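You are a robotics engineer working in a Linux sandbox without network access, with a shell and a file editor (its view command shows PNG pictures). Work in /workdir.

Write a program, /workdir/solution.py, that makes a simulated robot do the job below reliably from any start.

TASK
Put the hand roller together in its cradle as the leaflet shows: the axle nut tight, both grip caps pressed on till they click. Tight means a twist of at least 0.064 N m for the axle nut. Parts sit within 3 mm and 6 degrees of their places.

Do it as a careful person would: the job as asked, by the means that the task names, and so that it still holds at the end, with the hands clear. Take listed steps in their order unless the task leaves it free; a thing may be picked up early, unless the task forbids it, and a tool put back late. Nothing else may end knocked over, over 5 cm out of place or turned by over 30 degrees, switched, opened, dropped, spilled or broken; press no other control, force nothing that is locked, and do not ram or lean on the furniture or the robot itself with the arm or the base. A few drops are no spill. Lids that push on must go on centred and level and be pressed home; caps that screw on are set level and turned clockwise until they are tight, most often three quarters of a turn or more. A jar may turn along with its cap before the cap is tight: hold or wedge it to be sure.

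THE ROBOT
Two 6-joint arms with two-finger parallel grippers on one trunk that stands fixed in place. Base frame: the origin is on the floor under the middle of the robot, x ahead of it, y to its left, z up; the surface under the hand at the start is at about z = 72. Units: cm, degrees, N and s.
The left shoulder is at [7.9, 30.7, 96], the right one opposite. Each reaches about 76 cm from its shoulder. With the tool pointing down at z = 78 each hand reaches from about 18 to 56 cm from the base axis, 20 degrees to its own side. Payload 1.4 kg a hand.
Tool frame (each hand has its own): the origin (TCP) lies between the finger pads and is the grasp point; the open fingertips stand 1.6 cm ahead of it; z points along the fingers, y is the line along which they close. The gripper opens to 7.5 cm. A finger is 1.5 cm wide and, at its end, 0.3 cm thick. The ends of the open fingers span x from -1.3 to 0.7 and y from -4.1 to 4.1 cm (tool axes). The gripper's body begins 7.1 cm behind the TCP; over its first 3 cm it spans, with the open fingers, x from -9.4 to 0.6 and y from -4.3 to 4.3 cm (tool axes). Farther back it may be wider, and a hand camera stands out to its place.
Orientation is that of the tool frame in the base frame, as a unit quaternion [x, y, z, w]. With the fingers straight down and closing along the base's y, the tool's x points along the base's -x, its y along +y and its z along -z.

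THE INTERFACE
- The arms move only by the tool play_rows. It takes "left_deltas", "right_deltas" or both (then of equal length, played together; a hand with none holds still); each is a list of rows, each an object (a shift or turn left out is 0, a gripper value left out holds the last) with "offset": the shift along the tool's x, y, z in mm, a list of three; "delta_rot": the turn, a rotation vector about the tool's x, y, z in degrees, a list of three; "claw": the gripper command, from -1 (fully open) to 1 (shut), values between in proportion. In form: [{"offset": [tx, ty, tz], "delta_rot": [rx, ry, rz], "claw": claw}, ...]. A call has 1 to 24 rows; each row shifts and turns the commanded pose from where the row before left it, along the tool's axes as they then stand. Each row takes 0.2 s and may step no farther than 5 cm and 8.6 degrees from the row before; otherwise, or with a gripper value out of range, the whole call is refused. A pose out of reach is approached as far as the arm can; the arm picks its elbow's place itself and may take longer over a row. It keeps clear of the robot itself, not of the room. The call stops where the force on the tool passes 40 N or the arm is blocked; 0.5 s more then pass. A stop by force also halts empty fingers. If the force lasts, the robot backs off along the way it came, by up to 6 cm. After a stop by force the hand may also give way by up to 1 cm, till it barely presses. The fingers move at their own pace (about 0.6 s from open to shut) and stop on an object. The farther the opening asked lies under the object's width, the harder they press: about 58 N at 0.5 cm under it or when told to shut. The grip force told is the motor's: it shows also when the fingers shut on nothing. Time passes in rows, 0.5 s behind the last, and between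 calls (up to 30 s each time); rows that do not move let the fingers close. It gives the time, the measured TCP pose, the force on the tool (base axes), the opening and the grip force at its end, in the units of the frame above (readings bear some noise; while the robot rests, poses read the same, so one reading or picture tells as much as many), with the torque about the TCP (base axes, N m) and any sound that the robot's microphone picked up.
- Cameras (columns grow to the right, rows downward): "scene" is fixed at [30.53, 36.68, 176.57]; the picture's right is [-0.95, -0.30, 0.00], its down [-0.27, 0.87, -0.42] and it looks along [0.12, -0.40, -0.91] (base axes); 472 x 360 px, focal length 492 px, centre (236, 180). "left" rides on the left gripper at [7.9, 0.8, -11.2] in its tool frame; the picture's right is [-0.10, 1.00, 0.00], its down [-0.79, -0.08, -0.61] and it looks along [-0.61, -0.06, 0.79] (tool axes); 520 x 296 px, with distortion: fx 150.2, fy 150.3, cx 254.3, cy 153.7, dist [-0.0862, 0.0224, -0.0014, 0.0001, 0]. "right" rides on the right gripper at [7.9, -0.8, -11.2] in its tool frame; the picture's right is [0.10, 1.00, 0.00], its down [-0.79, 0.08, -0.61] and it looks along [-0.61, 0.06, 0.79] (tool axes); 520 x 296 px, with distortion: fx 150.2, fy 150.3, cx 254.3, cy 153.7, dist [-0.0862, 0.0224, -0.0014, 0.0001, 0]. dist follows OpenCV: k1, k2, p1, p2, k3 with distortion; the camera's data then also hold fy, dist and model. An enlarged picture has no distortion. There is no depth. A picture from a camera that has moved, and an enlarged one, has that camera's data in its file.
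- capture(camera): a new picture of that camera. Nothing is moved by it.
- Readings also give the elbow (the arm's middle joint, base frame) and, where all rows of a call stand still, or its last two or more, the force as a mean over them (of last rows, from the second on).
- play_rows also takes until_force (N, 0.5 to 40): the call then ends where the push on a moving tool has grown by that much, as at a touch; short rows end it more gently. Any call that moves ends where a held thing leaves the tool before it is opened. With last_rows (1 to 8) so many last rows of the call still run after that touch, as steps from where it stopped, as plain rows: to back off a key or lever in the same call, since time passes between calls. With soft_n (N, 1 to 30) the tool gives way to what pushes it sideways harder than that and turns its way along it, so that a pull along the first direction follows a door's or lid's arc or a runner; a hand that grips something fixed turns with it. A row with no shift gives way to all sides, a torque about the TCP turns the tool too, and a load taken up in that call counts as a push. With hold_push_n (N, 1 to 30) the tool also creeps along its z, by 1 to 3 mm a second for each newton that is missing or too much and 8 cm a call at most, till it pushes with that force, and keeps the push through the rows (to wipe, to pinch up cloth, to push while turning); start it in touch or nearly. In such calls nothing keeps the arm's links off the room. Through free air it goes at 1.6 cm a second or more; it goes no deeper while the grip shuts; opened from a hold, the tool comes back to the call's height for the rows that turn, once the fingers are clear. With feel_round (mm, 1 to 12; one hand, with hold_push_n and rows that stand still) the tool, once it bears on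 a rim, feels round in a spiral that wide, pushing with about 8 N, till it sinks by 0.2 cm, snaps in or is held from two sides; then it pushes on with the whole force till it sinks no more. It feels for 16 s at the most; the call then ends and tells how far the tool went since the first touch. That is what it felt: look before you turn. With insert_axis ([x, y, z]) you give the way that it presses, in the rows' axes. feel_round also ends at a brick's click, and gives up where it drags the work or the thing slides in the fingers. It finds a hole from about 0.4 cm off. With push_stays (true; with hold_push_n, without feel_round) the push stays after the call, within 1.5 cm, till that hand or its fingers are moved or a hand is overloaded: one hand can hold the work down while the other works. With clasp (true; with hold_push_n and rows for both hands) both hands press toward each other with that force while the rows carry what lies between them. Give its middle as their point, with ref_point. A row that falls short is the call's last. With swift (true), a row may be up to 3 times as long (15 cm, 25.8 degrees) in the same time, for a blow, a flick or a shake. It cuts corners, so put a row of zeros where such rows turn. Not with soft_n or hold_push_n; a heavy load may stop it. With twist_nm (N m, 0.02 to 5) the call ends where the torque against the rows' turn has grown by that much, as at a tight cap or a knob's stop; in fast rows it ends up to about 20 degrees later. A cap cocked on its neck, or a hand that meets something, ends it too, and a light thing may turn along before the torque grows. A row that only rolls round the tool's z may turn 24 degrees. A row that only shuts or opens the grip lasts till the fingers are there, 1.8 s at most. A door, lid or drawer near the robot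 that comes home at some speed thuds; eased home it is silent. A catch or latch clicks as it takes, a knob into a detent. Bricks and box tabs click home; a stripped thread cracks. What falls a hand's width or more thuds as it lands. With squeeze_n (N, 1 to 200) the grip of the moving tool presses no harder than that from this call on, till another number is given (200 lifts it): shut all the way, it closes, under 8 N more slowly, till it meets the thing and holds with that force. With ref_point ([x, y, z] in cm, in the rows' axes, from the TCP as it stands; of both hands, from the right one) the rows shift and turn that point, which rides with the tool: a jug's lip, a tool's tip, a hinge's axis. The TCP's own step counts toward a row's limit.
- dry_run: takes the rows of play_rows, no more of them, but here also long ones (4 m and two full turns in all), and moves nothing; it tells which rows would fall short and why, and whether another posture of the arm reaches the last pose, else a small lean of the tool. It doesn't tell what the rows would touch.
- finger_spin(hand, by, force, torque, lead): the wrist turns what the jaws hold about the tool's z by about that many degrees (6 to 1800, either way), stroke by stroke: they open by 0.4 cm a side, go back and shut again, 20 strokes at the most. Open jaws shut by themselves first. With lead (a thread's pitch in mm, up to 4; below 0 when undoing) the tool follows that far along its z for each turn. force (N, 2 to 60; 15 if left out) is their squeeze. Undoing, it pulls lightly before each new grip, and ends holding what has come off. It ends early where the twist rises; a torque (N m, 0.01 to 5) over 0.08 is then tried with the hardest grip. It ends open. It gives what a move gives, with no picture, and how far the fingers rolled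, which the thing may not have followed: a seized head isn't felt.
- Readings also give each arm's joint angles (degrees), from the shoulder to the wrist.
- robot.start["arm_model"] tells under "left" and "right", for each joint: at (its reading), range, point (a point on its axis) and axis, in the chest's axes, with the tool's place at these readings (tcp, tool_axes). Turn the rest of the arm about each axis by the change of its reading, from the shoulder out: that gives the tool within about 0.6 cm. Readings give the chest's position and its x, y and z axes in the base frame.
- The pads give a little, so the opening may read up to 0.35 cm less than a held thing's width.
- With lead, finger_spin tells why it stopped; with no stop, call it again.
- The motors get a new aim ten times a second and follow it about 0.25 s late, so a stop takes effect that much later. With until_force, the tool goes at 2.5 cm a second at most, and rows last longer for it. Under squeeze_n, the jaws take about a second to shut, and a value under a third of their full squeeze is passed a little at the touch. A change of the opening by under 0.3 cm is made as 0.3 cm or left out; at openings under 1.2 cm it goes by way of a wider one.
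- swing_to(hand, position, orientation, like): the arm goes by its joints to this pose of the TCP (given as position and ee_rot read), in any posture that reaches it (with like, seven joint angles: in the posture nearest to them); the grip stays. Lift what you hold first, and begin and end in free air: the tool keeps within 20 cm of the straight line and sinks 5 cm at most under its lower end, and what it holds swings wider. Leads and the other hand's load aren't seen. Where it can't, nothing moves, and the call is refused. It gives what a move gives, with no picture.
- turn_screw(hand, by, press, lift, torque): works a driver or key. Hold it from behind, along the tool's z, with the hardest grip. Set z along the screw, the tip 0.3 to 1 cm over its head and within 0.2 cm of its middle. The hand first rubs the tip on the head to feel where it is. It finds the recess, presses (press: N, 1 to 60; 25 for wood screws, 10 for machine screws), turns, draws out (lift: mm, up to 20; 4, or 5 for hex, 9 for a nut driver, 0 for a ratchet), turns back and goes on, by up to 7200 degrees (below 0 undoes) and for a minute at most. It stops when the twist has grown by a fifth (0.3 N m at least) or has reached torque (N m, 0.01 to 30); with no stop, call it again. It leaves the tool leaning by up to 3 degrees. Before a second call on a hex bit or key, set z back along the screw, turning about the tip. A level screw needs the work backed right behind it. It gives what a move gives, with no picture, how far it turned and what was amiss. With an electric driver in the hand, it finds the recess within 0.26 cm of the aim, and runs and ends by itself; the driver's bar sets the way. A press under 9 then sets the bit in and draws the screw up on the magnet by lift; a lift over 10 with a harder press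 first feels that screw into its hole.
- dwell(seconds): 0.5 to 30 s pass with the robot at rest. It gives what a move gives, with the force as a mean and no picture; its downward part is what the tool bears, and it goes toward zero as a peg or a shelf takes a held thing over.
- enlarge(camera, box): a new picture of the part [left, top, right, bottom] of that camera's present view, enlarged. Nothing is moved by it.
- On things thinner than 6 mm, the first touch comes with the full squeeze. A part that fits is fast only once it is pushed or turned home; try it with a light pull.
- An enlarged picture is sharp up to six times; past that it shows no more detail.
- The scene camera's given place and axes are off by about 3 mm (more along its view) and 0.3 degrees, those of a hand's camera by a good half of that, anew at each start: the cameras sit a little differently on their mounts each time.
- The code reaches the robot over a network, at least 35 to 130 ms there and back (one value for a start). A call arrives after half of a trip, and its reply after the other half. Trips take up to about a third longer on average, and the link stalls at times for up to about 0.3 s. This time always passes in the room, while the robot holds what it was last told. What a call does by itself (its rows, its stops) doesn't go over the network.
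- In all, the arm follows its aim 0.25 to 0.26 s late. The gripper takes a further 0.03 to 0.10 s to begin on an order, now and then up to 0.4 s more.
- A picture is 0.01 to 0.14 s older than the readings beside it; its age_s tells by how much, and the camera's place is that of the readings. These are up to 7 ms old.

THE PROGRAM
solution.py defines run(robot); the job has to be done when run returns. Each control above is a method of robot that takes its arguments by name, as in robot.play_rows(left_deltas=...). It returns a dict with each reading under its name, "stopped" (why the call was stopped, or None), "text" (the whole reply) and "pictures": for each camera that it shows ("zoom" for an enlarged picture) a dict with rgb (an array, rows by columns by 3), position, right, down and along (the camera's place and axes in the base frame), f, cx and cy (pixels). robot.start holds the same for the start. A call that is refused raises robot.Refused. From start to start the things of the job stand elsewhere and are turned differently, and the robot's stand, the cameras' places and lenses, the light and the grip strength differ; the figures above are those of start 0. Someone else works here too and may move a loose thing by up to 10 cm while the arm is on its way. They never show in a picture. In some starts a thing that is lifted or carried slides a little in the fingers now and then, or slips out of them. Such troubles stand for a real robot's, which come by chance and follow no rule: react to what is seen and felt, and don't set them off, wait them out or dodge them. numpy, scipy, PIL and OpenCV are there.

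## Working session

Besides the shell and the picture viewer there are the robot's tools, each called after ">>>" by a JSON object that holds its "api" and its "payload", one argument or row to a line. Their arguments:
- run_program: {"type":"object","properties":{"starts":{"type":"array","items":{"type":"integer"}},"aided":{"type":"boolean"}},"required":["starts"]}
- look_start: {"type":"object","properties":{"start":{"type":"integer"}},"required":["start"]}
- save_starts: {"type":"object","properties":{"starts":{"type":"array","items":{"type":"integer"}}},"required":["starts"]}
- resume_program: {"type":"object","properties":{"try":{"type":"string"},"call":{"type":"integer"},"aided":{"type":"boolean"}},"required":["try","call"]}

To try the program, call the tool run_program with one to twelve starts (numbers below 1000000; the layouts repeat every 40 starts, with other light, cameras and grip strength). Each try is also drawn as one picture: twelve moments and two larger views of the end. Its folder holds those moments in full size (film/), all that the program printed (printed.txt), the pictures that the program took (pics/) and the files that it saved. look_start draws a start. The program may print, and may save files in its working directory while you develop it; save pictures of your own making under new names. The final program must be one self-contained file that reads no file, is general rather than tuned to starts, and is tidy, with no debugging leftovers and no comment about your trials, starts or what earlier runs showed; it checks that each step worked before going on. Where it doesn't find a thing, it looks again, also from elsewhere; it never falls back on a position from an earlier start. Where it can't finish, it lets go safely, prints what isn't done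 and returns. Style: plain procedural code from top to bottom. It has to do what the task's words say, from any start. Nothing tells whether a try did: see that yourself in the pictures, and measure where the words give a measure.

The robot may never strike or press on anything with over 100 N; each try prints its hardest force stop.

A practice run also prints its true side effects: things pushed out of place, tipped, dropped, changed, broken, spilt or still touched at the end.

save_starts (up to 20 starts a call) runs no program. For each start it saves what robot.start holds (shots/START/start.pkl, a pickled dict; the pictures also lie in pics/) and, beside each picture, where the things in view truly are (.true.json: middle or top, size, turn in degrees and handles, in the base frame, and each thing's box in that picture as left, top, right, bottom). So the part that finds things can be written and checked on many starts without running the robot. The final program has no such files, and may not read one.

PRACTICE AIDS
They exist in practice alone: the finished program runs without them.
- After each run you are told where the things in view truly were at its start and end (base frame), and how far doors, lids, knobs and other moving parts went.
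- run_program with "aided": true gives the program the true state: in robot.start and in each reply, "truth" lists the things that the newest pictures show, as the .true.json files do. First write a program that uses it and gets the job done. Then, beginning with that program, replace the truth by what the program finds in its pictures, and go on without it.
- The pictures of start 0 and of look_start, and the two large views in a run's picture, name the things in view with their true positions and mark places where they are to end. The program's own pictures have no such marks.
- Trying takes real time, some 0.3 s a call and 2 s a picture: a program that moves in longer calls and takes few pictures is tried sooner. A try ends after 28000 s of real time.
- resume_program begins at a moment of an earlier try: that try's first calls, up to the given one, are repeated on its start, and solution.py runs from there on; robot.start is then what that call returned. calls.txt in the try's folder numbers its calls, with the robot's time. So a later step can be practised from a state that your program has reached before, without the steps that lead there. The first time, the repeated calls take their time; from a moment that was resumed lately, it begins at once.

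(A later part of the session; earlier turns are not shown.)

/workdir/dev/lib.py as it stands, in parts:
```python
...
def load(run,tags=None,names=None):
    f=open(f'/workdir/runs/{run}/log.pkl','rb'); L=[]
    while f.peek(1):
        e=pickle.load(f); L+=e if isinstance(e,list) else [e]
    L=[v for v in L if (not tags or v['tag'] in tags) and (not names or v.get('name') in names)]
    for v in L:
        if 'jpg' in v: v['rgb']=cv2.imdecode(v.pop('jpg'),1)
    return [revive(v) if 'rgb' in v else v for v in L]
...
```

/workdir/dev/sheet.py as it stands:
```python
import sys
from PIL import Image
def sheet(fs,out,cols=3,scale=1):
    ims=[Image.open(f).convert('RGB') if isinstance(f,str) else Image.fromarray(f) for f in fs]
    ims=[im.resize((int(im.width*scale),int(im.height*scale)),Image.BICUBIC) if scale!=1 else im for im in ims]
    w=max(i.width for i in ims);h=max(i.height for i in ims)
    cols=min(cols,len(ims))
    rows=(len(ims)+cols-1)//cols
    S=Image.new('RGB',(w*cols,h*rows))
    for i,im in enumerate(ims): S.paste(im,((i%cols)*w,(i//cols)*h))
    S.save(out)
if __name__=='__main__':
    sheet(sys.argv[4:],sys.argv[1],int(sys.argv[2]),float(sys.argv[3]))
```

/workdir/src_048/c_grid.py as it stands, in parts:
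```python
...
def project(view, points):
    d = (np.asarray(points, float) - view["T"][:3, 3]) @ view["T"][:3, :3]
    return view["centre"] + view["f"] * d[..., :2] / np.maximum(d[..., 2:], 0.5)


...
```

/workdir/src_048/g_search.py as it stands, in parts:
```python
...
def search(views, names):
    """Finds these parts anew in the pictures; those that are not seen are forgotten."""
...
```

View /workdir/pics/a.png

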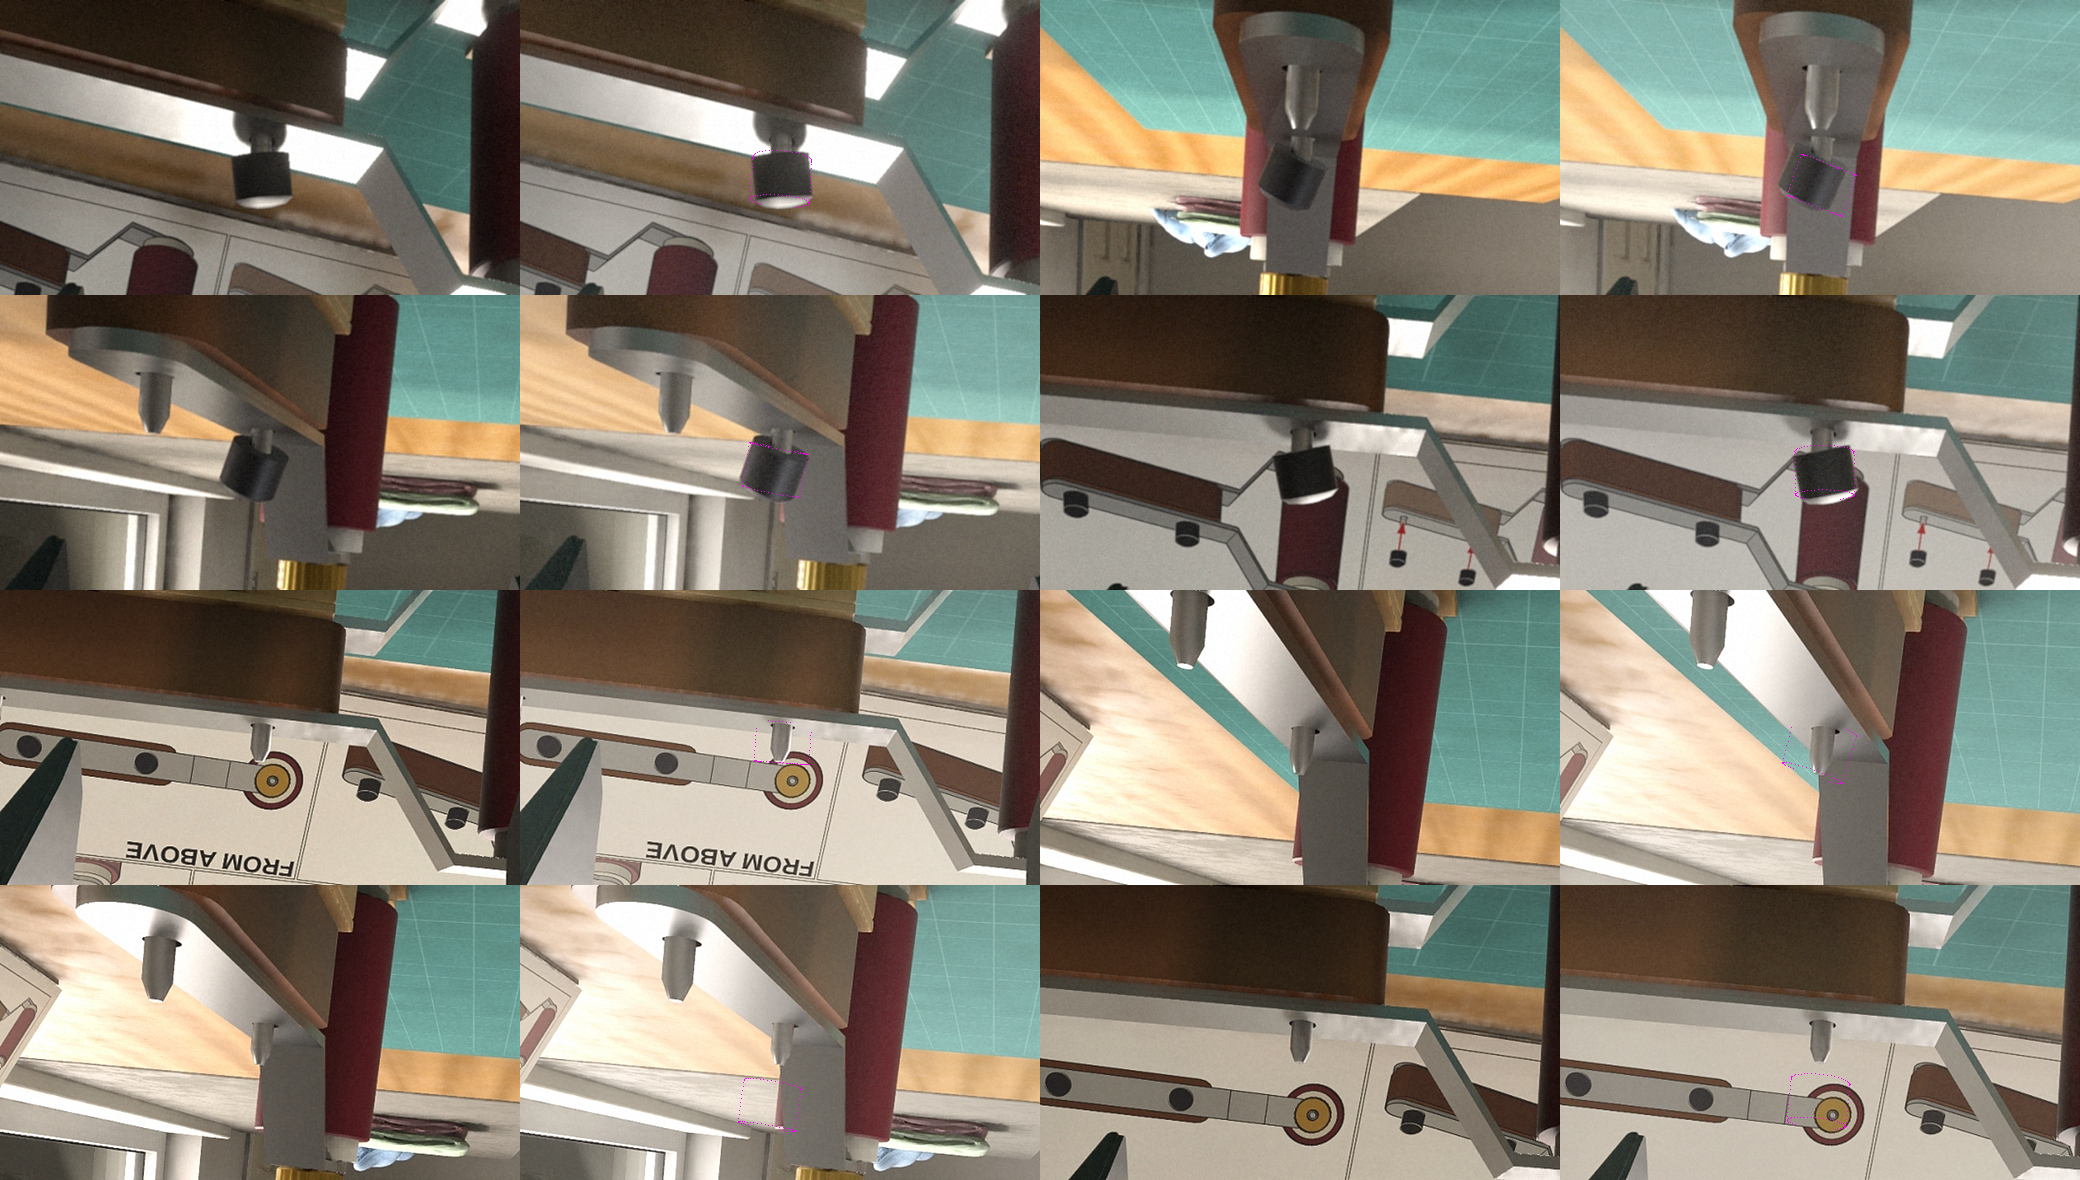

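```bash
cd /workdir; sed -n 455,492p runs/048_start23/printed.txt | grep -v -E " low |AHEAD" | cut -c1-190; ls runs/048_start23/film; cat src/g_search.py
```

```text
 1251 frame 0.76 [ 5.58  5.9  -0.02] tilt 0.4 yaw -90.3
 1251 seated grip [0.96 0.96 0.37 0.12 0.17 0.19 0.17 0.18 0.16 0.38] [-0.03 -0.01  0.02 -0.07 -0.01  0.01]
 1251 CHECKPOINT arm 1081
 1260 closely arm 0.96 [-9.42  0.29  0.02] tilt 0.1 yaw -127.3 -> [-9.42  0.29  0.  ] tilt 0.0 yaw -127.3
 1260 PLAN arm True right -7.60 [ 0.59  0.54 -0.6 ] [ 0.15  0.78 -0.6 ] [5.55 5.92 5.68]
 1272 hover arm 0.95 [-0.07 -0.15  0.38  0.03 -0.02  0.  ]
 1279 at grasp [-0.61 -0.66  0.55  0.02 -0.03 -0.04] [-0.3  0.7  1.8]
 1281 shut 1.67 58.00 [-0.5  0.7  0.1]
 1281 in fingers 0.96 [ 0.43  0.3   0.08 -0.   -0.01 -0.  ] [0.06 0.59 5.28]
 1284 hold 1 0.97 [-0.07 -0.01 -0.02] [-0.   -0.09 -0.03] 1.67
 1288 NOTE 1106 stopped in row 14 (right hand): the held thing left the tool; the commanded pose is now the measured one
Trying again: the right hand did not get there (stopped in row 14 (right hand): the held thing left the tool; the commanded pose is now the measured one)
 1288 CHECKPOINT arm 1106
 1301 frame 0.63 [5.55 5.91 0.  ] tilt 0.3 yaw -90.0
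 1301 seated arm [0.22 0.21 0.16 0.15 0.17 0.17 0.15 0.18 0.24 0.  ] [-0.13  0.02  1.76  0.09  0.06  1.67  0.16  0.06  1.59]
 1310 frame 0.74 [ 5.59  5.91 -0.01] tilt 0.4 yaw -90.2
 1362 search arm 0.48 [  2.47 -39.03  -0.28] tilt 75.3 yaw 177.4
 1362 search nut 0.97 [ -9.6  -32.     0.11] tilt 5.9 yaw -2.1
 1362 search near cap 0.94 [-2.13 -8.52  0.01] tilt 0.5 yaw 13.2
 1362 search far cap 0.67 [-17.62 -26.67  -0.38] tilt 5.1 yaw 8.3
 1437 search arm 0.29 [-13.69 -38.86   0.65] tilt 74.3 yaw -0.1
 1437 search nut 0.94 [ -9.61 -32.04   0.01] tilt 5.0 yaw 1.4
 1437 search near cap 0.95 [-2.13 -8.52  0.02] tilt 0.3 yaw 10.6
 1437 search far cap 0.84 [-17.59 -26.62  -0.59] tilt 1.5 yaw -50.9
 1505 search arm 0.30 [-21.71  39.32   0.91] tilt 85.6 yaw 0.1
 1505 search nut 0.97 [ -9.61 -32.05   0.06] tilt 4.2 yaw 0.5
 1505 search near cap 0.93 [-2.13 -8.51  0.03] tilt 0.7 yaw 9.8
 1505 search far cap 0.75 [-17.57 -26.71  -0.68] tilt 3.4 yaw -0.4
Trying again: the arm is nowhere to be seen
 1505 CHECKPOINT arm 1212
 1540 frame 0.74 [5.55 5.91 0.  ] tilt 0.3 yaw -90.0
 1540 seated arm [0.26 0.23 0.25 0.19 0.19 0.16 0.12 0.09 0.1  0.  ] [ 0.17  0.06 -0.05  0.14  0.05 -0.02  0.16  0.05  0.01]
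 1552 frame 0.72 [ 5.56  5.9  -0.01] tilt 0.3 yaw -90.2
00_0s.png
01_53s.png
02_128s.png
03_258s.png
04_416s.png
05_631s.png
06_868s.png
07_1068s.png
08_1320s.png
09_1817s.png
10_2237s.png
11_2750s.png
# ---------------------------------------------------------------- finding the parts
# The pictures' edges are laid on level planes, where the outline of each kind of part is
# sought in each stance and direction.  The best matches are then fitted and compared.

CELL, LEVEL, WAYS = 0.2, 0.25, 12
FIELD_CORNER, FIELD_SIZE = np.array([-33.0, -55.0]), (305, 550)
BUSHES = ("lower bush", "upper bush")
TINTS = dict(sleeve=((-1.1, 1.05, -0.1), (0.45, 0.3, 0.15)), core=((-0.2, 0.25, 0.05), (0.5, 0.35, 0.2)),
             grip=((-0.45, 0.8, 0.28), (0.4, 0.17, 0.14)), arm=((-0.1, 0.42, 0.03), (0.8, 0.17, 0.17)),
             bush=((0.35, 0.4, 0.0), (0.4, 0.15, 0.14)), nut=((-0.35, 0.62, 0.65), (0.55, 0.25, 0.27)),
             cap=((-0.85, 0.38, 0.0), (0.45, 0.2, 0.15)))


def edge_layers(view, known):
    """The picture's unexplained edges as they fall on the mat's plane round the camera, a layer for each direction."""
    eye = view["T"][:3, 3]
    pixels = project(view, np.dstack([*np.mgrid[-260:260, -260:260] * 0.1, np.zeros((520, 520))]) + eye * [1, 1, 0])
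    fingers = [(finger + [0, view["width"] / 2, 0]) * [1, side, 1] for finger in FINGER for side in (1, -1)]
    solids = [carry(view["tool"], finger) for finger in fingers] + [carry(T, s) for kind, T in known for s in SHAPES[kind]["pieces"]]
    free = np.ones(view["teal"].shape, np.uint8)
    for solid in solids:
        cv2.fillConvexPoly(free, cv2.convexHull(project(view, solid).astype(np.int32)), 0)
    shown = sample(cv2.erode(free, np.ones((7, 7), np.uint8), borderValue=0).astype(np.float32), pixels)
    gx, gy = np.gradient(sample(np.log(light_of(view) ** 0.45 + 0.1), pixels), axis=(0, 1))
    twice = np.sum(gy * gy - gx * gx, 2) - 2j * np.sum(gx * gy, 2)
    strength = np.clip((np.sqrt(np.abs(twice)) - 0.02) / 0.045, 0, 1) * shown * (1 - sample(view["inner"], pixels))
    lengthwise = np.maximum(-np.cos(np.angle(twice)), 0) ** 2
    long_lines = np.clip(3 * (strength * lengthwise).sum(1) / (shown.sum(1) + 100) - 0.6, 0, 1)
    strength *= 1 - cv2.dilate(long_lines[:, None], np.ones((3, 1), np.uint8)) * lengthwise
    turned = (np.angle(twice)[None] - 2 * np.pi * np.arange(WAYS)[:, None, None] / WAYS).astype(np.float32)
    return eye, shown, np.uint8(255 * strength * np.maximum(np.cos(turned), 0) ** 3)


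def edge_field(layers, level, way):
    """How clearly the views agree on an edge at a height and in a direction, cell by cell."""
    total, count = 0, 0.7
    for eye, shown, strengths in layers:
        scale = 10 * eye[2] / (eye[2] - level * LEVEL)
        x, y = (FIELD_CORNER - eye[:2]) * scale + 260
        M = np.array([[scale * CELL, 0, y], [0, scale * CELL, x]])
        seen, strength = (cv2.warpAffine(image, M, FIELD_SIZE[::-1], flags=cv2.INTER_LINEAR | cv2.WARP_INVERSE_MAP)
                          for image in (shown, strengths[way]))
        total, count = total + strength / np.float32(255), count + seen
    return total / count


def outline_matches(layers, fields, kind, T):
    """How well the outline of a part turned and raised as T matches, shifted to each cell."""
    points, tangents = own_edges(SHAPES[kind], carry(inverse(T), 100 * UP))
    points, tangents = carry(T, points), tangents @ T[:3, :3].T
    level = np.nonzero(np.abs(tangents[:, 2]) < 0.8)[0]
    level = level[::len(level) // 70 + 1]
    score = np.zeros((FIELD_SIZE[0] - 100, FIELD_SIZE[1] - 100), np.float32)
    for (x, y, z), tangent in zip(points[level], tangents[level]):
        key = (round(z / LEVEL), round(heading(tangent) * WAYS / 180) % WAYS)
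        if key not in fields:
            fields[key] = edge_field(layers, *key)
        i, j = 50 + round(x / CELL), 50 + round(y / CELL)
        score += fields[key][i:i + score.shape[0], j:j + score.shape[1]]
    return score / len(level)


def likely_poses(layers, fields, kind, stance, count):
    """The best matches for a kind of part in one stance."""
    upright = SHAPES[kind]["round"] and abs(stance[2, 2]) > 0.99
    length = np.ptp(SHAPES[kind]["corners"], axis=0).max()
    yaws = [0] if upright else np.arange(0, 360 if kind in ("arm", "bush", "cap") else 180, min(50 / length, 20))
    poses = [pose(z * UP, turn("z", yaw)) @ stance for yaw in yaws for z in (TABLE, 0) + (0.7, 1.4) * (kind == "arm")]
    best, which = 0, 0
    for k, T in enumerate(poses):
        score = outline_matches(layers, fields, kind, T)
        best, which = np.maximum(best, score), np.where(score > best, k, which)
    peaks = np.argwhere(best == cv2.dilate(best, np.ones((9, 9), np.uint8)))
    peaks = peaks[np.argsort(-best[tuple(peaks.T)])[:count]]
    return [shifted(poses[which[tuple(peak)]], np.r_[FIELD_CORNER + CELL * (peak + 50), 0]) for peak in peaks]


def tint_of(views, kind, T, known):
    """The colour of a part's upper side against the mat's: brightness, redness and yellowness, as logarithms."""
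    shape, colours = SHAPES[kind], []
    points = carry(T, shape["skin"] + 0.15 * unit(shape["middle"] - shape["skin"]))
    for view in views:
        seen = unhidden(view, points, known)
        if seen.sum() > 10 and view["inner"].sum() > 2000:
            mat = np.median(view["rgb"][view["inner"] > 0], 0)
            colours.append(np.log((sample(view["rgb"], project(view, points[seen])[None])[0] + 10.0) / (mat + 10)))
    red, green, blue = np.concatenate(colours).T if colours else np.zeros((3, 1))
    return np.median([green, red - green, green - blue], 1)


def support_gap(kind, T, known):
    """How far a part would hang in the air, or below zero, lie inside the mat or something else."""
    points = carry(T, np.r_[SHAPES[kind]["corners"], SHAPES[kind]["skin"]])
    return min([above_ground(points)] + [part_gap(other, place, points) for other, place in known])


def hole_on_top(views, T):
    """Whether the upper end of a standing cap shows its dark hole."""
    top = carry(T, [0, 0, 1.1 * (T[2, 2] > 0)])
    shades = [[np.median(sample(light_of(view), project(view, top + ring(radius, 0))[None])) for radius in (0.08, 0.5)]
              for view in views]
    return 2 * sum(inner < 0.35 * outer for inner, outer in shades) > len(shades)


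def weigh_up(views, kind, T, known):
    """A rough pose fitted to the pictures, and before it, how well edges, colour and support bear it out."""
    views = [view for view in views if in_picture(view, carry(T, SHAPES[kind]["corners"])).mean() > 0.3]
    for reach in (0.45, 0.25):
        T, share, _ = fit_shape(views, SHAPES[kind], T, spread_of(0.35, 8), known, reach)
    usual, play = TINTS[kind]
    middle = SHAPES[kind]["middle"]
    if any(other == kind and np.linalg.norm(carry(T, middle) - carry(place, middle)) < 1.1 for other, place in known):
        return 0.0, T
    strange = np.maximum(np.abs(tint_of(views, kind, T, known) - usual) / play - 1, 0).sum()
    if kind == "arm" and abs(T[2, 1]) > 0.95:
        strange = 0  # upright steel mirrors the mat
    if kind == "cap" and abs(T[2, 2]) > 0.8:
        strange += hole_on_top(views, T) == (T[2, 2] > 0)
    return share - 0.3 * strange - 0.6 * max(abs(support_gap(kind, T, known)) - 0.12, 0), T


def best_of(matches):
    return max(matches, key=lambda match: match[0])


def polish(views, kind, match, known, rounds):
    """Tries poses close to a match for as long as it is not convincing."""
    for _ in range(rounds):
        if match[0] > 0.85:
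            break
        sway = np.radians(12 if SHAPES[kind]["round"] else 5)
        T = twisted(match[1], world["dice"].normal(0, [0.15] * 3 + [sway] * 3), carry(match[1], SHAPES[kind]["middle"]))
        match = best_of([match, weigh_up(views, kind, T, known)])
    return match


def search(views, names):
    """Finds these parts anew in the pictures; those that are not seen are forgotten."""
    for name in names:
        things.pop(name, None)
    views = [view for view in views if view["fixed"]]
    layers, fields = [edge_layers(view, others_than()) for view in views], {}
    for name in sorted(names, key=lambda name: list(TINTS).index(STEPS[name]["kind"])) if views else []:
        kind, known, match = STEPS[name]["kind"], others_than(), (-1.0, np.eye(4))
        for stance in sorted(STANCES[kind], key=lambda T: tilt_between(kind, T, STEPS[name]["seat"]) > 45):
            if match[0] < 0.75:
                guesses = likely_poses(layers, fields, kind, stance, 6 if SHAPES[kind]["round"] else 3)
                found = best_of([weigh_up(views, kind, T, known) for T in guesses])
                match = best_of([match, polish(views, kind, found, known, 8 * (0.35 < found[0] < 0.75))])
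        dbg('search', name, match[0], show(match[1]))
        if match[0] > 0.55:
            things[name] = dict(kind=kind, T=match[1])
    if all(name in things and name in names for name in BUSHES) and things[BUSHES[0]]["T"][2, 2] < things[BUSHES[1]]["T"][2, 2]:
        things[BUSHES[0]], things[BUSHES[1]] = things[BUSHES[1]], things[BUSHES[0]]


def levelled(kind, T):
    """A pose made exact where the part plainly rests on the mat or the table in one of its stances."""
    for stance in STANCES[kind]:
        for turned in GRASPS[kind]["turns"]:
            up = (T @ turned)[:3, :3] @ stance[2, :3]
            if angle_between(up, UP) < (5 if SHAPES[kind]["round"] else 1.5):
                flat = twisted(T, np.r_[0, 0, 0, np.cross(up, UP)], carry(T, SHAPES[kind]["middle"]))
                gap = above_ground(carry(flat, SHAPES[kind]["corners"]))
                return shifted(flat, -gap * UP) if abs(gap) < 0.15 else T
    return T


def look_closely(name):
    """Takes a loose part's exact pose from two sides; where it is not there, gives the wide pictures taken."""
    kind, known, middle = things[name]["kind"], others_than(name), middle_of(name)
    views = two_views(corners_of(name) + 0.7 * unit(corners_of(name) - middle))
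    guesses, ground = [things[name]["T"]], middle * [1, 1, 0] - above_ground(middle[None] * [1, 1, 0]) * UP
    for stance in STANCES[kind] if kind in ("bush", "nut", "cap") else []:
        guesses += [pose(ground, turn("z", yaw)) @ stance for yaw in range(0, 360 if abs(stance[2, 2]) < 0.9 else 1, 30)]
    close = [view for view in views if "fixed" not in view]
    worth, T = polish(close, kind, best_of([weigh_up(close, kind, T, known) for T in guesses]), known, 16)
    dbg('closely', name, worth, show(T), '->', show(levelled(kind, T)))
    for view in close: dbg_keep(view, 'closely', name, T)
    if worth < 0.56:
        return [view for view in views if "fixed" in view]
    things[name]["T"] = levelled(kind, T)
    return None


def locate(name):
    """Finds a loose part: where it was, else near there, else anywhere, with views from ever new places."""
    for shift in (3, -3, 6, None):
        for _ in range(2):
            if name in things:
                views = look_closely(name)
                if views is None:
                    return
                search(views, [name])
        if shift is not None:
            search(overview(shift), [other for other in STEPS if other not in world["fitted"]])
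    raise Trouble("the %s is nowhere to be seen" % name)
```

```bash
cd /workdir/dev; cat > /tmp/v.py <<'E'
import sys; sys.path.insert(0,'/workdir/dev')
from lib import *
L=[v for v in load('048_start23',['two','survey','seat','hold']) if v['time']>1000]
print([(v['tag'],round(v['time'])) for v in L][:40])
T=[v for v in L if v['tag']=='two'][:3]+[v for v in L if v['tag']=='survey'][:12][4:10]
sheet([v['rgb'] for v in T],'/workdir/pics/a.png',3)
E
python3 /tmp/v.py
```

```text
[('two', 1029), ('seat', 1029), ('seat', 1029), ('hold', 1064), ('hold', 1068), ('hold', 1080), ('two', 1103), ('seat', 1103), ('seat', 1103), ('two', 1162), ('seat', 1162), ('seat', 1162), ('hold', 1201), ('hold', 1208), ('hold', 1228), ('two', 1251), ('seat', 1251), ('seat', 1251), ('hold', 1284), ('two', 1301), ('seat', 1301), ('seat', 1301), ('two', 1310), ('survey', 1316), ('survey', 1320), ('survey', 1326), ('survey', 1329), ('survey', 1332), ('survey', 1336), ('survey', 1344), ('survey', 1347), ('survey', 1350), ('survey', 1354), ('survey', 1358), ('survey', 1362), ('survey', 1388), ('survey', 1392), ('survey', 1395), ('survey', 1398), ('survey', 1401)]
```

View /workdir/pics/a.png

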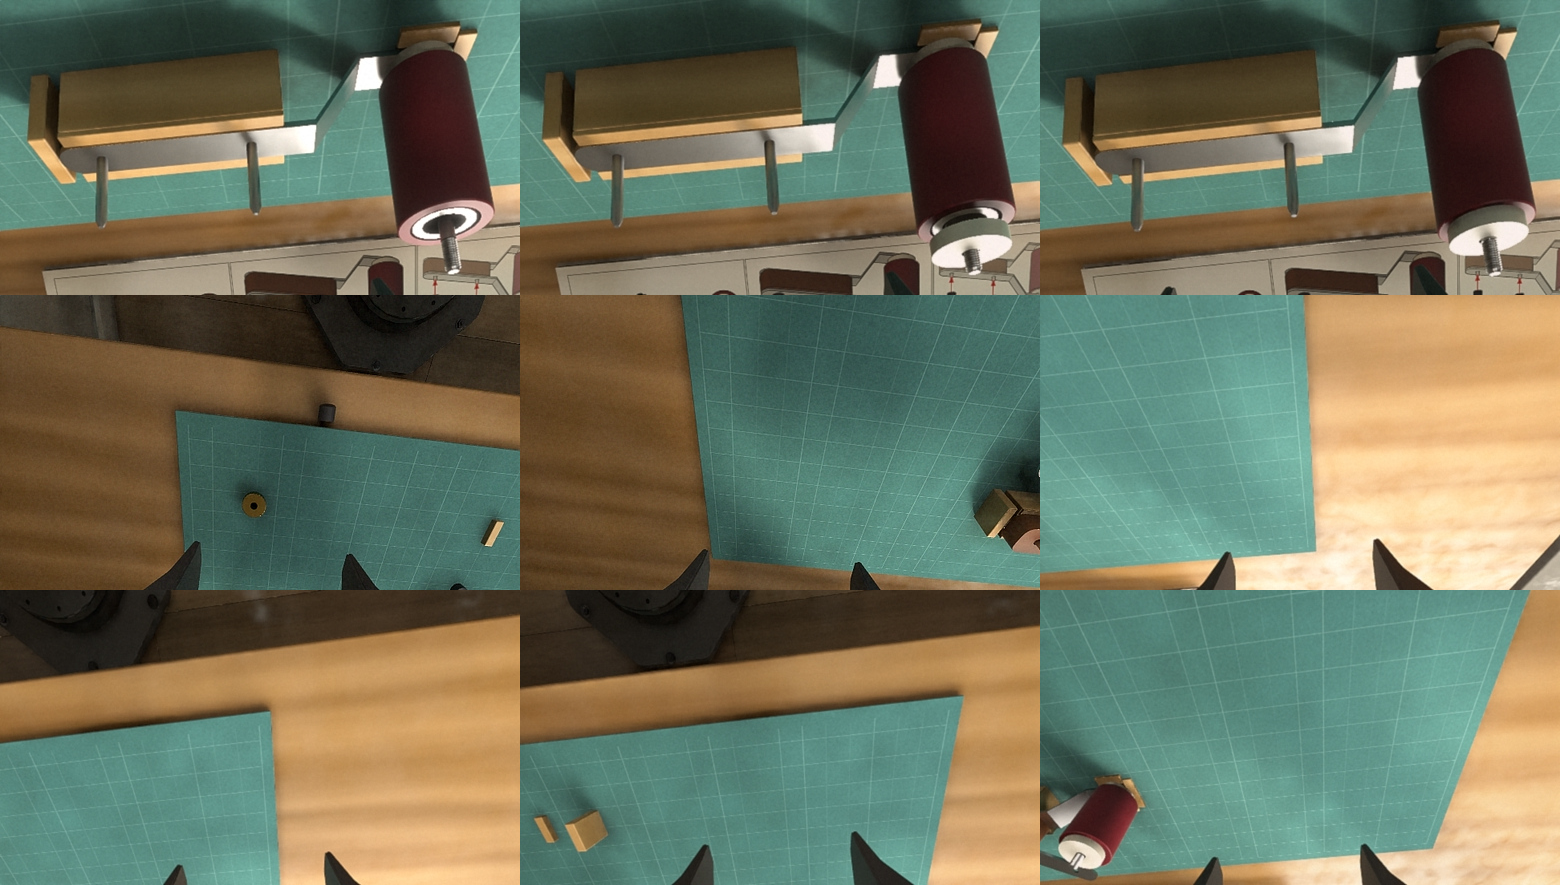

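```bash
cd /workdir/dev; cat > /tmp/v.py <<'E'
import sys; sys.path.insert(0,'/workdir/dev')
from lib import *
L=[v for v in load('048_start23',['two','survey']) if 1295<v['time']<1440]
c=lambda v: np.linalg.norm(project(v,np.array([[5.3,-4,4.]]))[0]-[260,148])
T=[v for v in L if v['tag']=='two'][:2]+sorted([v for v in L if v['tag']=='survey'],key=c)[:4]
sheet([v['rgb'] for v in T],'/workdir/pics/a.png',3)
E
python3 /tmp/v.py
```

```text
(no output)
```

View /workdir/pics/a.png

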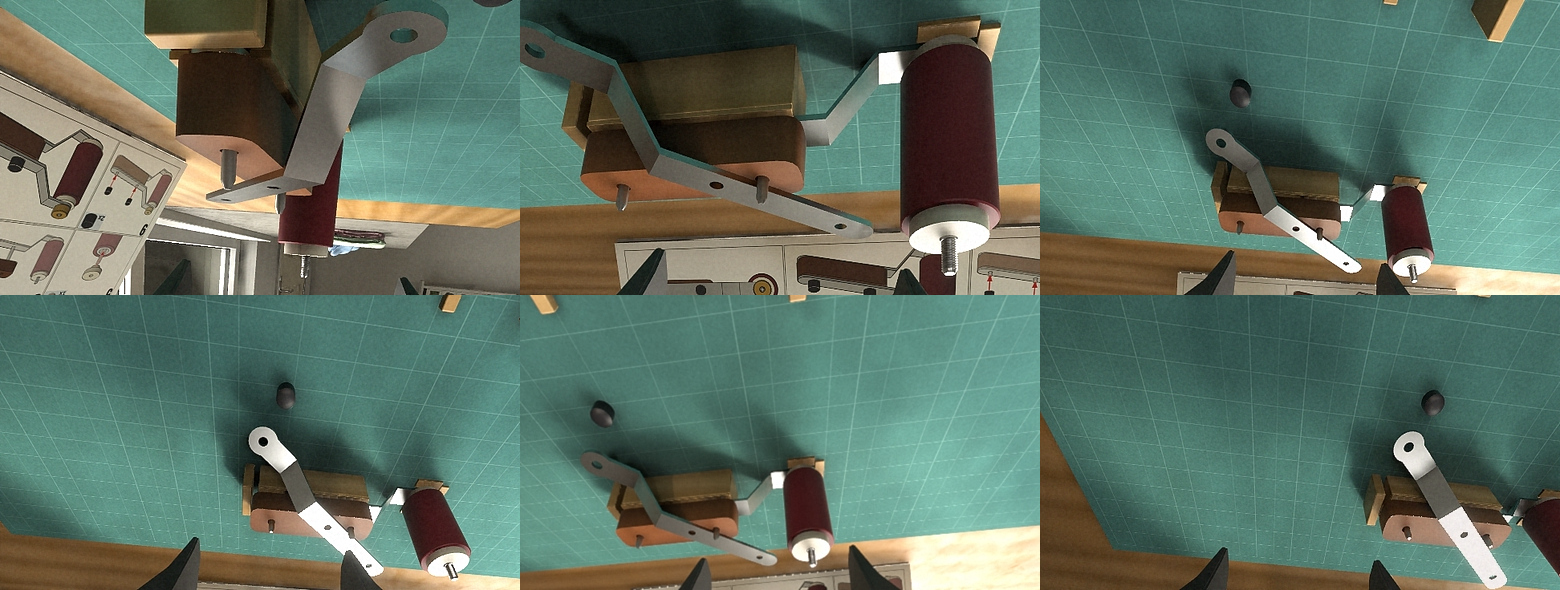

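```bash
cd /workdir; f(){ sed -n $2p runs/048_start$1/printed.txt | grep -v -E " low " | awk '/AHEAD/{n++; if(n%6!=1) next} {print}' | cut -c1-175; echo ------; }; f 67 590,662; f 48 345,394
```

```text
 1517 lined up [0.04 0.05]
 1521 hold 85 0.77 [ 0.96  0.11 -0.39] [ 0.09  9.16 -0.09] 2.13
 1544 frame 0.70 [5.45 5.96 0.02] tilt 0.1 yaw -90.0
 1544 seated nut [0.3  0.38 0.71 0.71 0.73 0.73 0.26 0.2  0.22 0.  ] [-0.04 -0.01  0.65]
 1544 NUT left 0.00 50 -90 0.65
 1558    nut grip [0.11 0.31] 2.13 [-0.04, -0.04, -0.01]
 1567    nut turn 140 None 2.10 [-0.14, -0.01, 0.02] [ 9.8 -3.   0.6] [ 0.29  0.2  -0.29]
 1576    to go 6.16 False False
 1584    nut grip [0.11 0.16] 2.07 [0.01, 0.05, 0.01]
 1591    nut turn 140 None 2.07 [0.09, -0.05, 0.08] [ 2.8 -1.4  0.8] [ 0.29  0.07 -0.15]
 1600    to go 5.77 False False
 1604    nut grip [0.07 0.06] 2.01 [0.01, 0.07, 0.05]
 1615    nut turn 140 None 1.98 [-0.11, -0.01, 0.05] [ 3.7 -2.   1.1] [0.39 0.24 0.08]
 1624    to go 5.38 False False
 1631    nut grip [0.03 0.03] 1.98 [-0.03, 0.02, -0.05]
 1639    nut turn 140 None 1.98 [0.09, 0.01, 0.07] [ 5.  -1.4  1.4] [ 0.24  0.24 -0.06]
 1648    to go 4.99 False False
 1653    nut grip [0.15 0.14] 1.98 [0.04, 0.03, 0.0]
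 1665    nut turn 140 None 1.98 [0.1, 0.13, 0.08] [10.9 -6.6  1.9] [0.38 0.28 0.13]
 1674    to go 4.60 False False
 1682    nut grip [0.11 0.03] 1.98 [-0.01, -0.01, 0.0]
 1691    nut turn 140 None 1.98 [-0.08, -0.02, 0.04] [-4.1  4.3 -0.6] [ 0.22  0.11 -0.02]
 1700    to go 4.21 False False
 1706    nut grip [0.22 0.05] 1.98 [0.03, 0.0, 0.05]
 1716    nut turn 140 None 1.98 [-0.1, -0.02, 0.06] [ 1.8 -0.7  0.5] [ 0.27  0.05 -0.03]
 1724    to go 3.83 False False
 1730    nut grip [0.12 0.08] 1.98 [0.06, 0.0, 0.03]
 1741    nut turn 140 None 1.98 [0.03, 0.05, 0.09] [ 7.6 -4.5  4. ] [ 0.33  0.16 -0.07]
 1750    to go 3.44 False False
 1756    nut grip [0.11 0.  ] 1.98 [-0.04, -0.02, 0.0]
 1764    nut turn 140 None 1.98 [-0.07, -0.03, 0.04] [ 4.3 -1.5  1.2] [0.3  0.32 0.05]
 1773    to go 3.05 False False
 1778 AHEAD left [-0.69  1.41  0.  ] [ 1.1 -1.3 10.6]
Trying again: the left hand is held back by something
 1783 CHECKPOINT nut 1626
 1799 surprise left 0 [ 0.2  -3.08  0.65 -0.   -0.12  0.09]
 1800 frame 0.73 [ 5.56  5.93 -0.02] tilt 0.4 yaw -90.3
 1800 seated nut [0.66 0.77 0.77 0.77 0.34 0.28 0.28 0.27 0.22 0.  ] [-0.02 -0.    0.37]
 1807 frame 0.71 [ 5.55  5.93 -0.01] tilt 0.4 yaw -90.2
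 1807 seated nut [0.74 0.82 0.81 0.81 0.29 0.23 0.22 0.24 0.24 0.  ] [ 0.   -0.01  0.32]
 1807 NUT left 0.00 50 -90 0.32
 1821    nut grip [0.07 0.04] 1.98 [0.04, -0.02, 0.01]
 1833    nut turn 140 None 1.98 [-0.11, 0.08, 0.08] [ 4.3 -2.2  2.3] [0.15 0.28 0.05]
 1841    to go 2.78 False False
 1849    nut grip [0.08 0.04] 1.98 [-0.06, -0.09, -0.02]
 1860    nut turn 140 None 1.98 [-0.05, -0.08, 0.05] [-0.5  1.3  0.7] [ 0.26  0.17 -0.03]
 1869    to go 2.39 False False
 1875 AHEAD left [-0.62  1.48  0.  ] [ 7.7 -3.7 12. ]
Trying again: the left hand is held back by something
 1880 CHECKPOINT nut 1702
------
  945 hold 88 0.76 [-1.75 -0.04  0.98] [0.01 0.01 0.08] 0.25
  945 caught at [-0.15 -0.02] [-0.13 -0.04] [ 0.11 -0.12  1.94] [-0.03  0.03  1.92  0.08  0.02  1.95  0.17  0.02  1.97]
  948 hold 24 0.83 [ 1.76  0.01 -1.88] [-0.01  0.   -0.  ] 0.25
  958 lined up [0.06 0.07]
  961 hold 88 0.74 [-2.06 -0.04  2.27] [ 0.02 -0.2   0.06] 0.25
  961 caught at [-0.04 -0.05] [-0.08 -0.09] [ 0.01 -0.07  1.36] [0.22 0.07 1.34 0.16 0.06 1.36 0.09 0.06 1.37]
  965 hold 16 0.84 [ 1.68 -0.   -2.22] [-0.    0.25  0.01] 0.25
  969 lined up [0.06 0.1 ]
  970 hold 81 0.78 [-1.33 -0.04  1.43] [ 0.01 -0.22  0.07] 0.25
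  970 caught at [0.08 0.07] [0.08 0.12] [ 0.13 -0.13  2.1 ] [0.31 0.15 2.08 0.34 0.14 2.11 0.37 0.14 2.13]
  973 hold 2 0.86 [ 1.8   0.02 -1.68] [-0.01  0.14 -0.02] 0.25
  980 lined up [0.03 0.07]
  984 hold 88 0.75 [-2.88 -0.04  2.51] [ 0.01 -0.16  0.08] 0.25
 1020 frame 0.67 [ 5.53  5.89 -0.02] tilt 0.3 yaw -90.3
 1020 seated arm [0.79 0.79 0.33 0.28 0.19 0.19 0.22 0.16 0.11 0.  ] [-0.02  0.02  0.08  0.03  0.05  0.03  0.08  0.05 -0.02]
 1020 CHECKPOINT nut 944
 1035 closely nut 0.66 [-17.02  15.18  -0.2 ] tilt 19.4 yaw -1.5 -> [-17.02  15.18  -0.2 ] tilt 19.4 yaw -1.5
 1035 PLAN nut True left -3.21 [-0.28 -0.42 -0.86] [ 0.61 -0.36 -0.7 ] [5.49 5.93 9.53]
 1055 hover nut 0.58 [ 0.4   0.32  0.   -0.16 -0.13 -0.06]
 1058 NOTE 960 left hand out of reach, approached as far as the arm can: row 2 (row 2: joint 6 at its end (1 is at the shoulder); short by 0.5 cm and 2.0 degrees)
 1061 NOTE 965 left hand out of reach, approached as far as the arm can: row 1 (row 1: joint 6 at its end (1 is at the shoulder); short by 0.3 cm and 1.0 degrees)
 1063 NOTE 967 left hand out of reach, approached as far as the arm can: row 1 (row 1: joint 6 at its end (1 is at the shoulder); short by 0.3 cm and 1.0 degrees)
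 1063 AHEAD left [0.96 1.34 0.  ] [ 0.5 -0.9  0.6]
 1064 NOTE 968 left hand out of reach, approached as far as the arm can: row 1 (row 1: joint 6 at its end (1 is at the shoulder); short by 0.3 cm and 1.0 degrees)
 1064 NOTE 969 left hand out of reach, approached as far as the arm can: row 1 (row 1: joint 6 at its end (1 is at the shoulder); short by 0.3 cm and 1.0 degrees)
Trying again: the left hand is held back by something
 1066 CHECKPOINT nut 970
------
```

```bash
cd /workdir; f(){ sed -n $2p runs/048_start$1/printed.txt | grep -v -E " low |AHEAD|lined up" | cut -c1-150; echo ------; }; f 67 205,285; f 69 190,262
```

```text
  530 hold 88 0.74 [-0.89  0.18 -0.13] [-0.55 -1.14  0.07] 3.69
  530 caught at [-0.06 -0.24] [-0.01 -0.16] [ 0.07 -0.07  7.16] [ 0.03 -0.06  7.18]
  551 hold 88 0.68 [ 0.33 -0.25 -0.74] [ 0.12  0.6  -0.02] 3.66
  551 caught at [-0.    0.15] [-0.01  0.15] [ 0.05 -0.04  7.14] [0.06 0.03 7.21]
  567 hold 88 0.57 [-1.32  0.1  -3.62] [-0.53 -1.24  0.07] 3.69
  567 caught at [ 0.09 -0.22] [ 0.02 -0.13] [ 0.06 -0.09  6.79] [ 0.06 -0.04  7.16]
  586 hold 88 0.41 [ 0.75  0.08 -6.18] [ 0.5  12.11 -0.01] 3.66
  586 caught at [-0.08 -0.08] [-0.03 -0.08] [-0.13  0.08  6.26] [-0.3  -0.85  6.95]
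  609 hold 88 0.67 [-1.67 -0.36 -2.3 ] [ 0.27 -0.69 -0.07] 3.66
  609 caught at [0.21 0.11] [0.09 0.06] [0.11 0.06 6.88] [0.27 0.25 7.15]
  634 hold 88 0.65 [-0.93  0.09  0.54] [ 0.11  0.5  -0.04] 3.66
  634 caught at [-0.06  0.08] [0.07 0.03] [-0.07  0.06  7.05] [0.01 0.16 7.03]
Trying again: the sleeve does not go on
  637 CHECKPOINT sleeve 638
  673 frame 0.83 [ 5.53  5.9  -0.05] tilt 0.4 yaw -90.0
  684 surprise left 0 [-1.07 -2.84 -1.24  0.31 -0.09 -0.01]
  686 closely sleeve 0.90 [ -3.74 -15.    -0.03] tilt 0.1 yaw 131.7 -> [ -3.74 -15.     0.  ] tilt 0.0 yaw 131.7
  686 PLAN sleeve True left -0.42 [-0. -0. -1.] [ 0.   -0.01 -1.  ] [5.58 5.96 1.05]
  692 surprise left 0 [-2.89 -1.44 -2.05  0.13  0.1   0.07]
  694 hover sleeve 0.85 [ 0.15  0.06  0.22 -0.01  0.02 -0.  ]
------
  402 caught at [ 0.07 -0.03] [0.04 0.04] [ 0.23 -0.12  6.88] [ 0.2  -0.08  6.88]
  427 hold 81 0.78 [-2.18  0.29 -4.8 ] [-0.12  2.29  0.17] 3.67
  427 caught at [-0.06  0.16] [0.06 0.08] [ 0.2  -0.11  6.97] [-0.1   0.14  7.43]
  434 hold 54 0.81 [ 0.86 -0.25  2.67] [-0.24 -0.67  0.35] 3.67
  434 caught at [0.06 0.07] [0.08 0.07] [ 0.26 -0.08  7.37] [ 0.53 -0.09  7.15]
  453 hold 1 0.86 [-0.19  0.    0.23] [-0.13  0.    0.18] 3.67
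  453 caught at [-0.18 -0.09] [-0.2   0.02] [ 0.26 -0.09  7.16] [ 0.06 -0.06  7.16]
  462 hold 63 0.80 [ 0.37 -0.22  1.96] [ 0.2   0.47 -0.28] 3.67
  462 caught at [0.01 0.04] [0.16 0.05] [ 0.32 -0.16  7.15] [ 0.57 -0.19  7.01]
  483 hold 16 0.83 [-0.77  0.26 -3.89] [ 0.07  2.1  -0.09] 3.67
  483 caught at [-0.19  0.21] [-0.23  0.11] [0.06 0.02 6.54] [-0.54  0.29  6.82]
  495 hold 85 0.77 [ 0.8   0.03 -0.4 ] [ 0.18 -0.59 -0.28] 3.67
  495 caught at [ 0.34 -0.09] [0.19 0.04] [ 0.28 -0.13  7.23] [ 0.42 -0.1   7.18]
Trying again: the sleeve does not go on
  498 CHECKPOINT sleeve 508
  527 frame 0.76 [ 5.5   5.94 -0.  ] tilt 0.5 yaw -90.1
  534 closely sleeve 0.95 [-11.68  14.87  -0.03] tilt 0.2 yaw 161.7 -> [-11.67  14.87   0.  ] tilt 0.0 yaw 161.7
  534 PLAN sleeve True left -1.25 [ 0.67 -0.22 -0.71] [ 0.67 -0.25 -0.7 ] [5.42 5.91 1.1 ]
  539 hover sleeve 0.97 [ 0.07 -0.07 -0.17 -0.02  0.02  0.  ]
  545 at grasp [-0.16  0.64  0.68 -0.01 -0.   -0.  ] [-0.9  0.2  1.2]
  548 shut 3.54 2.80 [-0.2 -0.4  1.9]
  548 in fingers 0.82 [ 0.52  0.1   0.18  0.02 -0.04  0.  ] [4.35 0.06 4.94]
  550 hold 77 0.78 [-0.22  0.19  0.23] [-0.12 -0.48  0.12] 3.50
  556 hold 73 0.79 [ 0.01 -0.09 -0.01] [-0.04 -0.02  0.04] 3.50
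------
```

```bash
cd /workdir; sed -n 428,446p runs/048_start25/printed.txt | cut -c1-150; cat > /tmp/s.py <<'E'
import glob,re
for f in sorted(glob.glob('/workdir/runs/04[5-8]_start*/printed.txt')):
    L=open(f).read().split('\n'); cur=None; out=[]; sl=[]
    for i,l in enumerate(L):
        m=re.search(r'CHECKPOINT (.*) \d+',l)
        if m: cur=m[1]; first=True; n=0; w=None; pitch=None
        if 'PLAN' in l: pitch=l.split('[')[2].split(']')[0].split()[-1]
        if ' shut ' in l and cur=='sleeve': sl.append([l.split()[2],pitch,0])
        if 'caught at' in l and cur=='sleeve' and sl: sl[-1][2]+=1
        if ' low ' in l: low=l
        if 'seated' in l and 'cap' in l and first:
            first=False; sh=max(map(float,l.split('[')[1].split(']')[0].split())); h=l.split('[')[2].split(']')[0].split()
            out.append('%s>%s(%.2f) F%s'%(low.split()[2],h[2],sh,low.split('[')[2].split(']')[0].split()[2]))
    if sl: print(f.split('/')[3],sl,' | '.join(out))
E
python3 /tmp/s.py
```

```text
 1252    low 1.15 lag 0.08 [1.17 1.06] [ 9.5  5.8 -1.7] 1.37
 1253    low 0.98 lag 0.11 [0.2 0.7] [ 7.6  3.9 -0.1] 1.37
 1253    low 0.91 lag 0.24 [0.55 0.46] [-0.4  0.2  0.7] 1.37
 1254    low 0.89 lag 0.42 [0.56 0.77] [ 0.6 -0.6  1.1] 1.37
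 1255    low 0.87 lag 0.60 [1.13 0.85] [-3.3 -2.3  1.3] 1.37
 1256    low 0.89 lag 0.82 [0.95 1.15] [2.9 1.  1. ] 1.37
 1256 hold 1 0.88 [-0.09  0.01  0.02] [-0.1   0.69  0.11] 1.37
 1256 caught at [0.11 0.03] [ 0.09 -0.04] [0.1  0.12 0.89] [0.19 0.08 0.89]
 1267 lined up [0.08 0.06]
 1268    low 0.89 lag 0.00 [-1.73  0.02] [-0.9 -1.1  2. ] 1.37
 1269    low 0.70 lag 0.01 [-1.1  -0.03] [-3.6 -2.7  1.9] 1.37
 1270    low 0.69 lag 0.15 [-1.26 -0.32] [-1.4 -1.6  2.4] 1.37
 1271    low 0.67 lag 0.28 [-1.15 -0.24] [-3.1 -2.7  2. ] 1.37
 1271    low 0.54 lag 0.30 [-0.39 -0.23] [-10.8  -7.5   2.4] 1.37
 1271 hold 2 0.85 [-0.28  0.04  0.67] [-0.19  3.25  0.24] 1.37
 1272    low 0.28 lag 0.00 [0.75 0.48] [0.2 0.4 3.2] 1.37
 1273    low 0.20 lag 0.10 [1.45 0.66] [-9.5 -6.1  6.3] 1.37
 1291 frame 0.77 [5.47 5.95 0.03] tilt 0.3 yaw -90.0
 1291 seated near cap [0.3  0.31 0.38 0.39 0.36 0.3  0.24 0.24 0.24 0.  ] [-0.21  0.    0.58]
045_start12 [['3.60', '-0.79', 0], ['3.57', '-0.79', 0]] 0.16>0.16(0.93) F3.3 | 0.19>0.23(0.87) F2.9
045_start15 [['3.56', '-0.92', 2]] 0.12>0.14(0.91) F2.3 | 0.15>0.22(0.88) F1.8
045_start16 [['3.54', '-0.86', 1]] 0.10>0.16(0.89) F6.9 | 0.14>0.22(0.87) F3.
045_start18 [['3.54', '-0.86', 0]] 0.14>0.15(0.90) F5. | 0.16>0.13(0.93) F1.6
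045_start19 [['3.64', '-0.79', 0]] 0.12>0.16(0.95) F2.9 | 0.15>0.19(0.94) F3.4
045_start43 [['3.55', '-0.7', 2]] 0.18>0.15(0.94) F5. | 0.15>0.13(0.92) F2.9 | -0.03>0.13(0.92) F1.2 | -0.03>0.14(0.91) F2.4
045_start9 [['3.53', '-0.7', 7]] 0.30>0.15(0.91) F3. | 0.15>0.2(0.86) F3.8
048_start21 [['3.55', '-1.', 0], ['3.50', '-1.', 3]] 0.11>0.14(0.87) F0.5 | -0.17>0.13(0.89) F2.9
048_start23 [['3.57', '-0.79', 0], ['3.50', '-0.61', 14], ['3.53', '-0.71', 0], ['3.50', '-0.79', 3]] 
048_start25 [['3.65', '-0.86', 0]] 0.20>0.58(0.39) F6.3 | 0.20>0.42(0.37) F6.3
048_start48 [['3.55', '-0.61', 4]] 0.18>0.14(0.82) F4. | 0.13>0.28(0.88) F4.1
048_start49 [['3.58', '-0.7', 0]] 0.06>-0.07(0.40) F1.1 | 0.06>1.38(0.33) F1.1 | 0.33>0.16(0.85) F1.5 | 0.08>0.09(0.83) F2. | 0.65>0.1(0.82) F-0.1 | 0.10>0.08(0.83) F-0.3
048_start61 [['3.55', '-1.', 1]] 0.12>0.14(0.89) F0.7 | 0.09>0.14(0.94) F0.4
048_start63 [['3.63', '-0.79', 3]] 0.16>0.18(0.87) F1. | 0.15>0.18(0.85) F3.
048_start65 [['3.64', '-0.86', 2]] 0.14>0.16(0.82) F1.6 | 0.05>0.11(0.69) F1.1
048_start67 [['3.54', '-1.', 14], ['3.54', '-1.', 13]] 0.15>0.15(0.93) F1.8 | 0.21>0.29(0.91) F2.9
048_start69 [['3.54', '-0.71', 14], ['3.54', '-0.7', 2]] 0.19>0.2(0.79) F4.5 | 0.13>0.11(0.79) F2.2
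```

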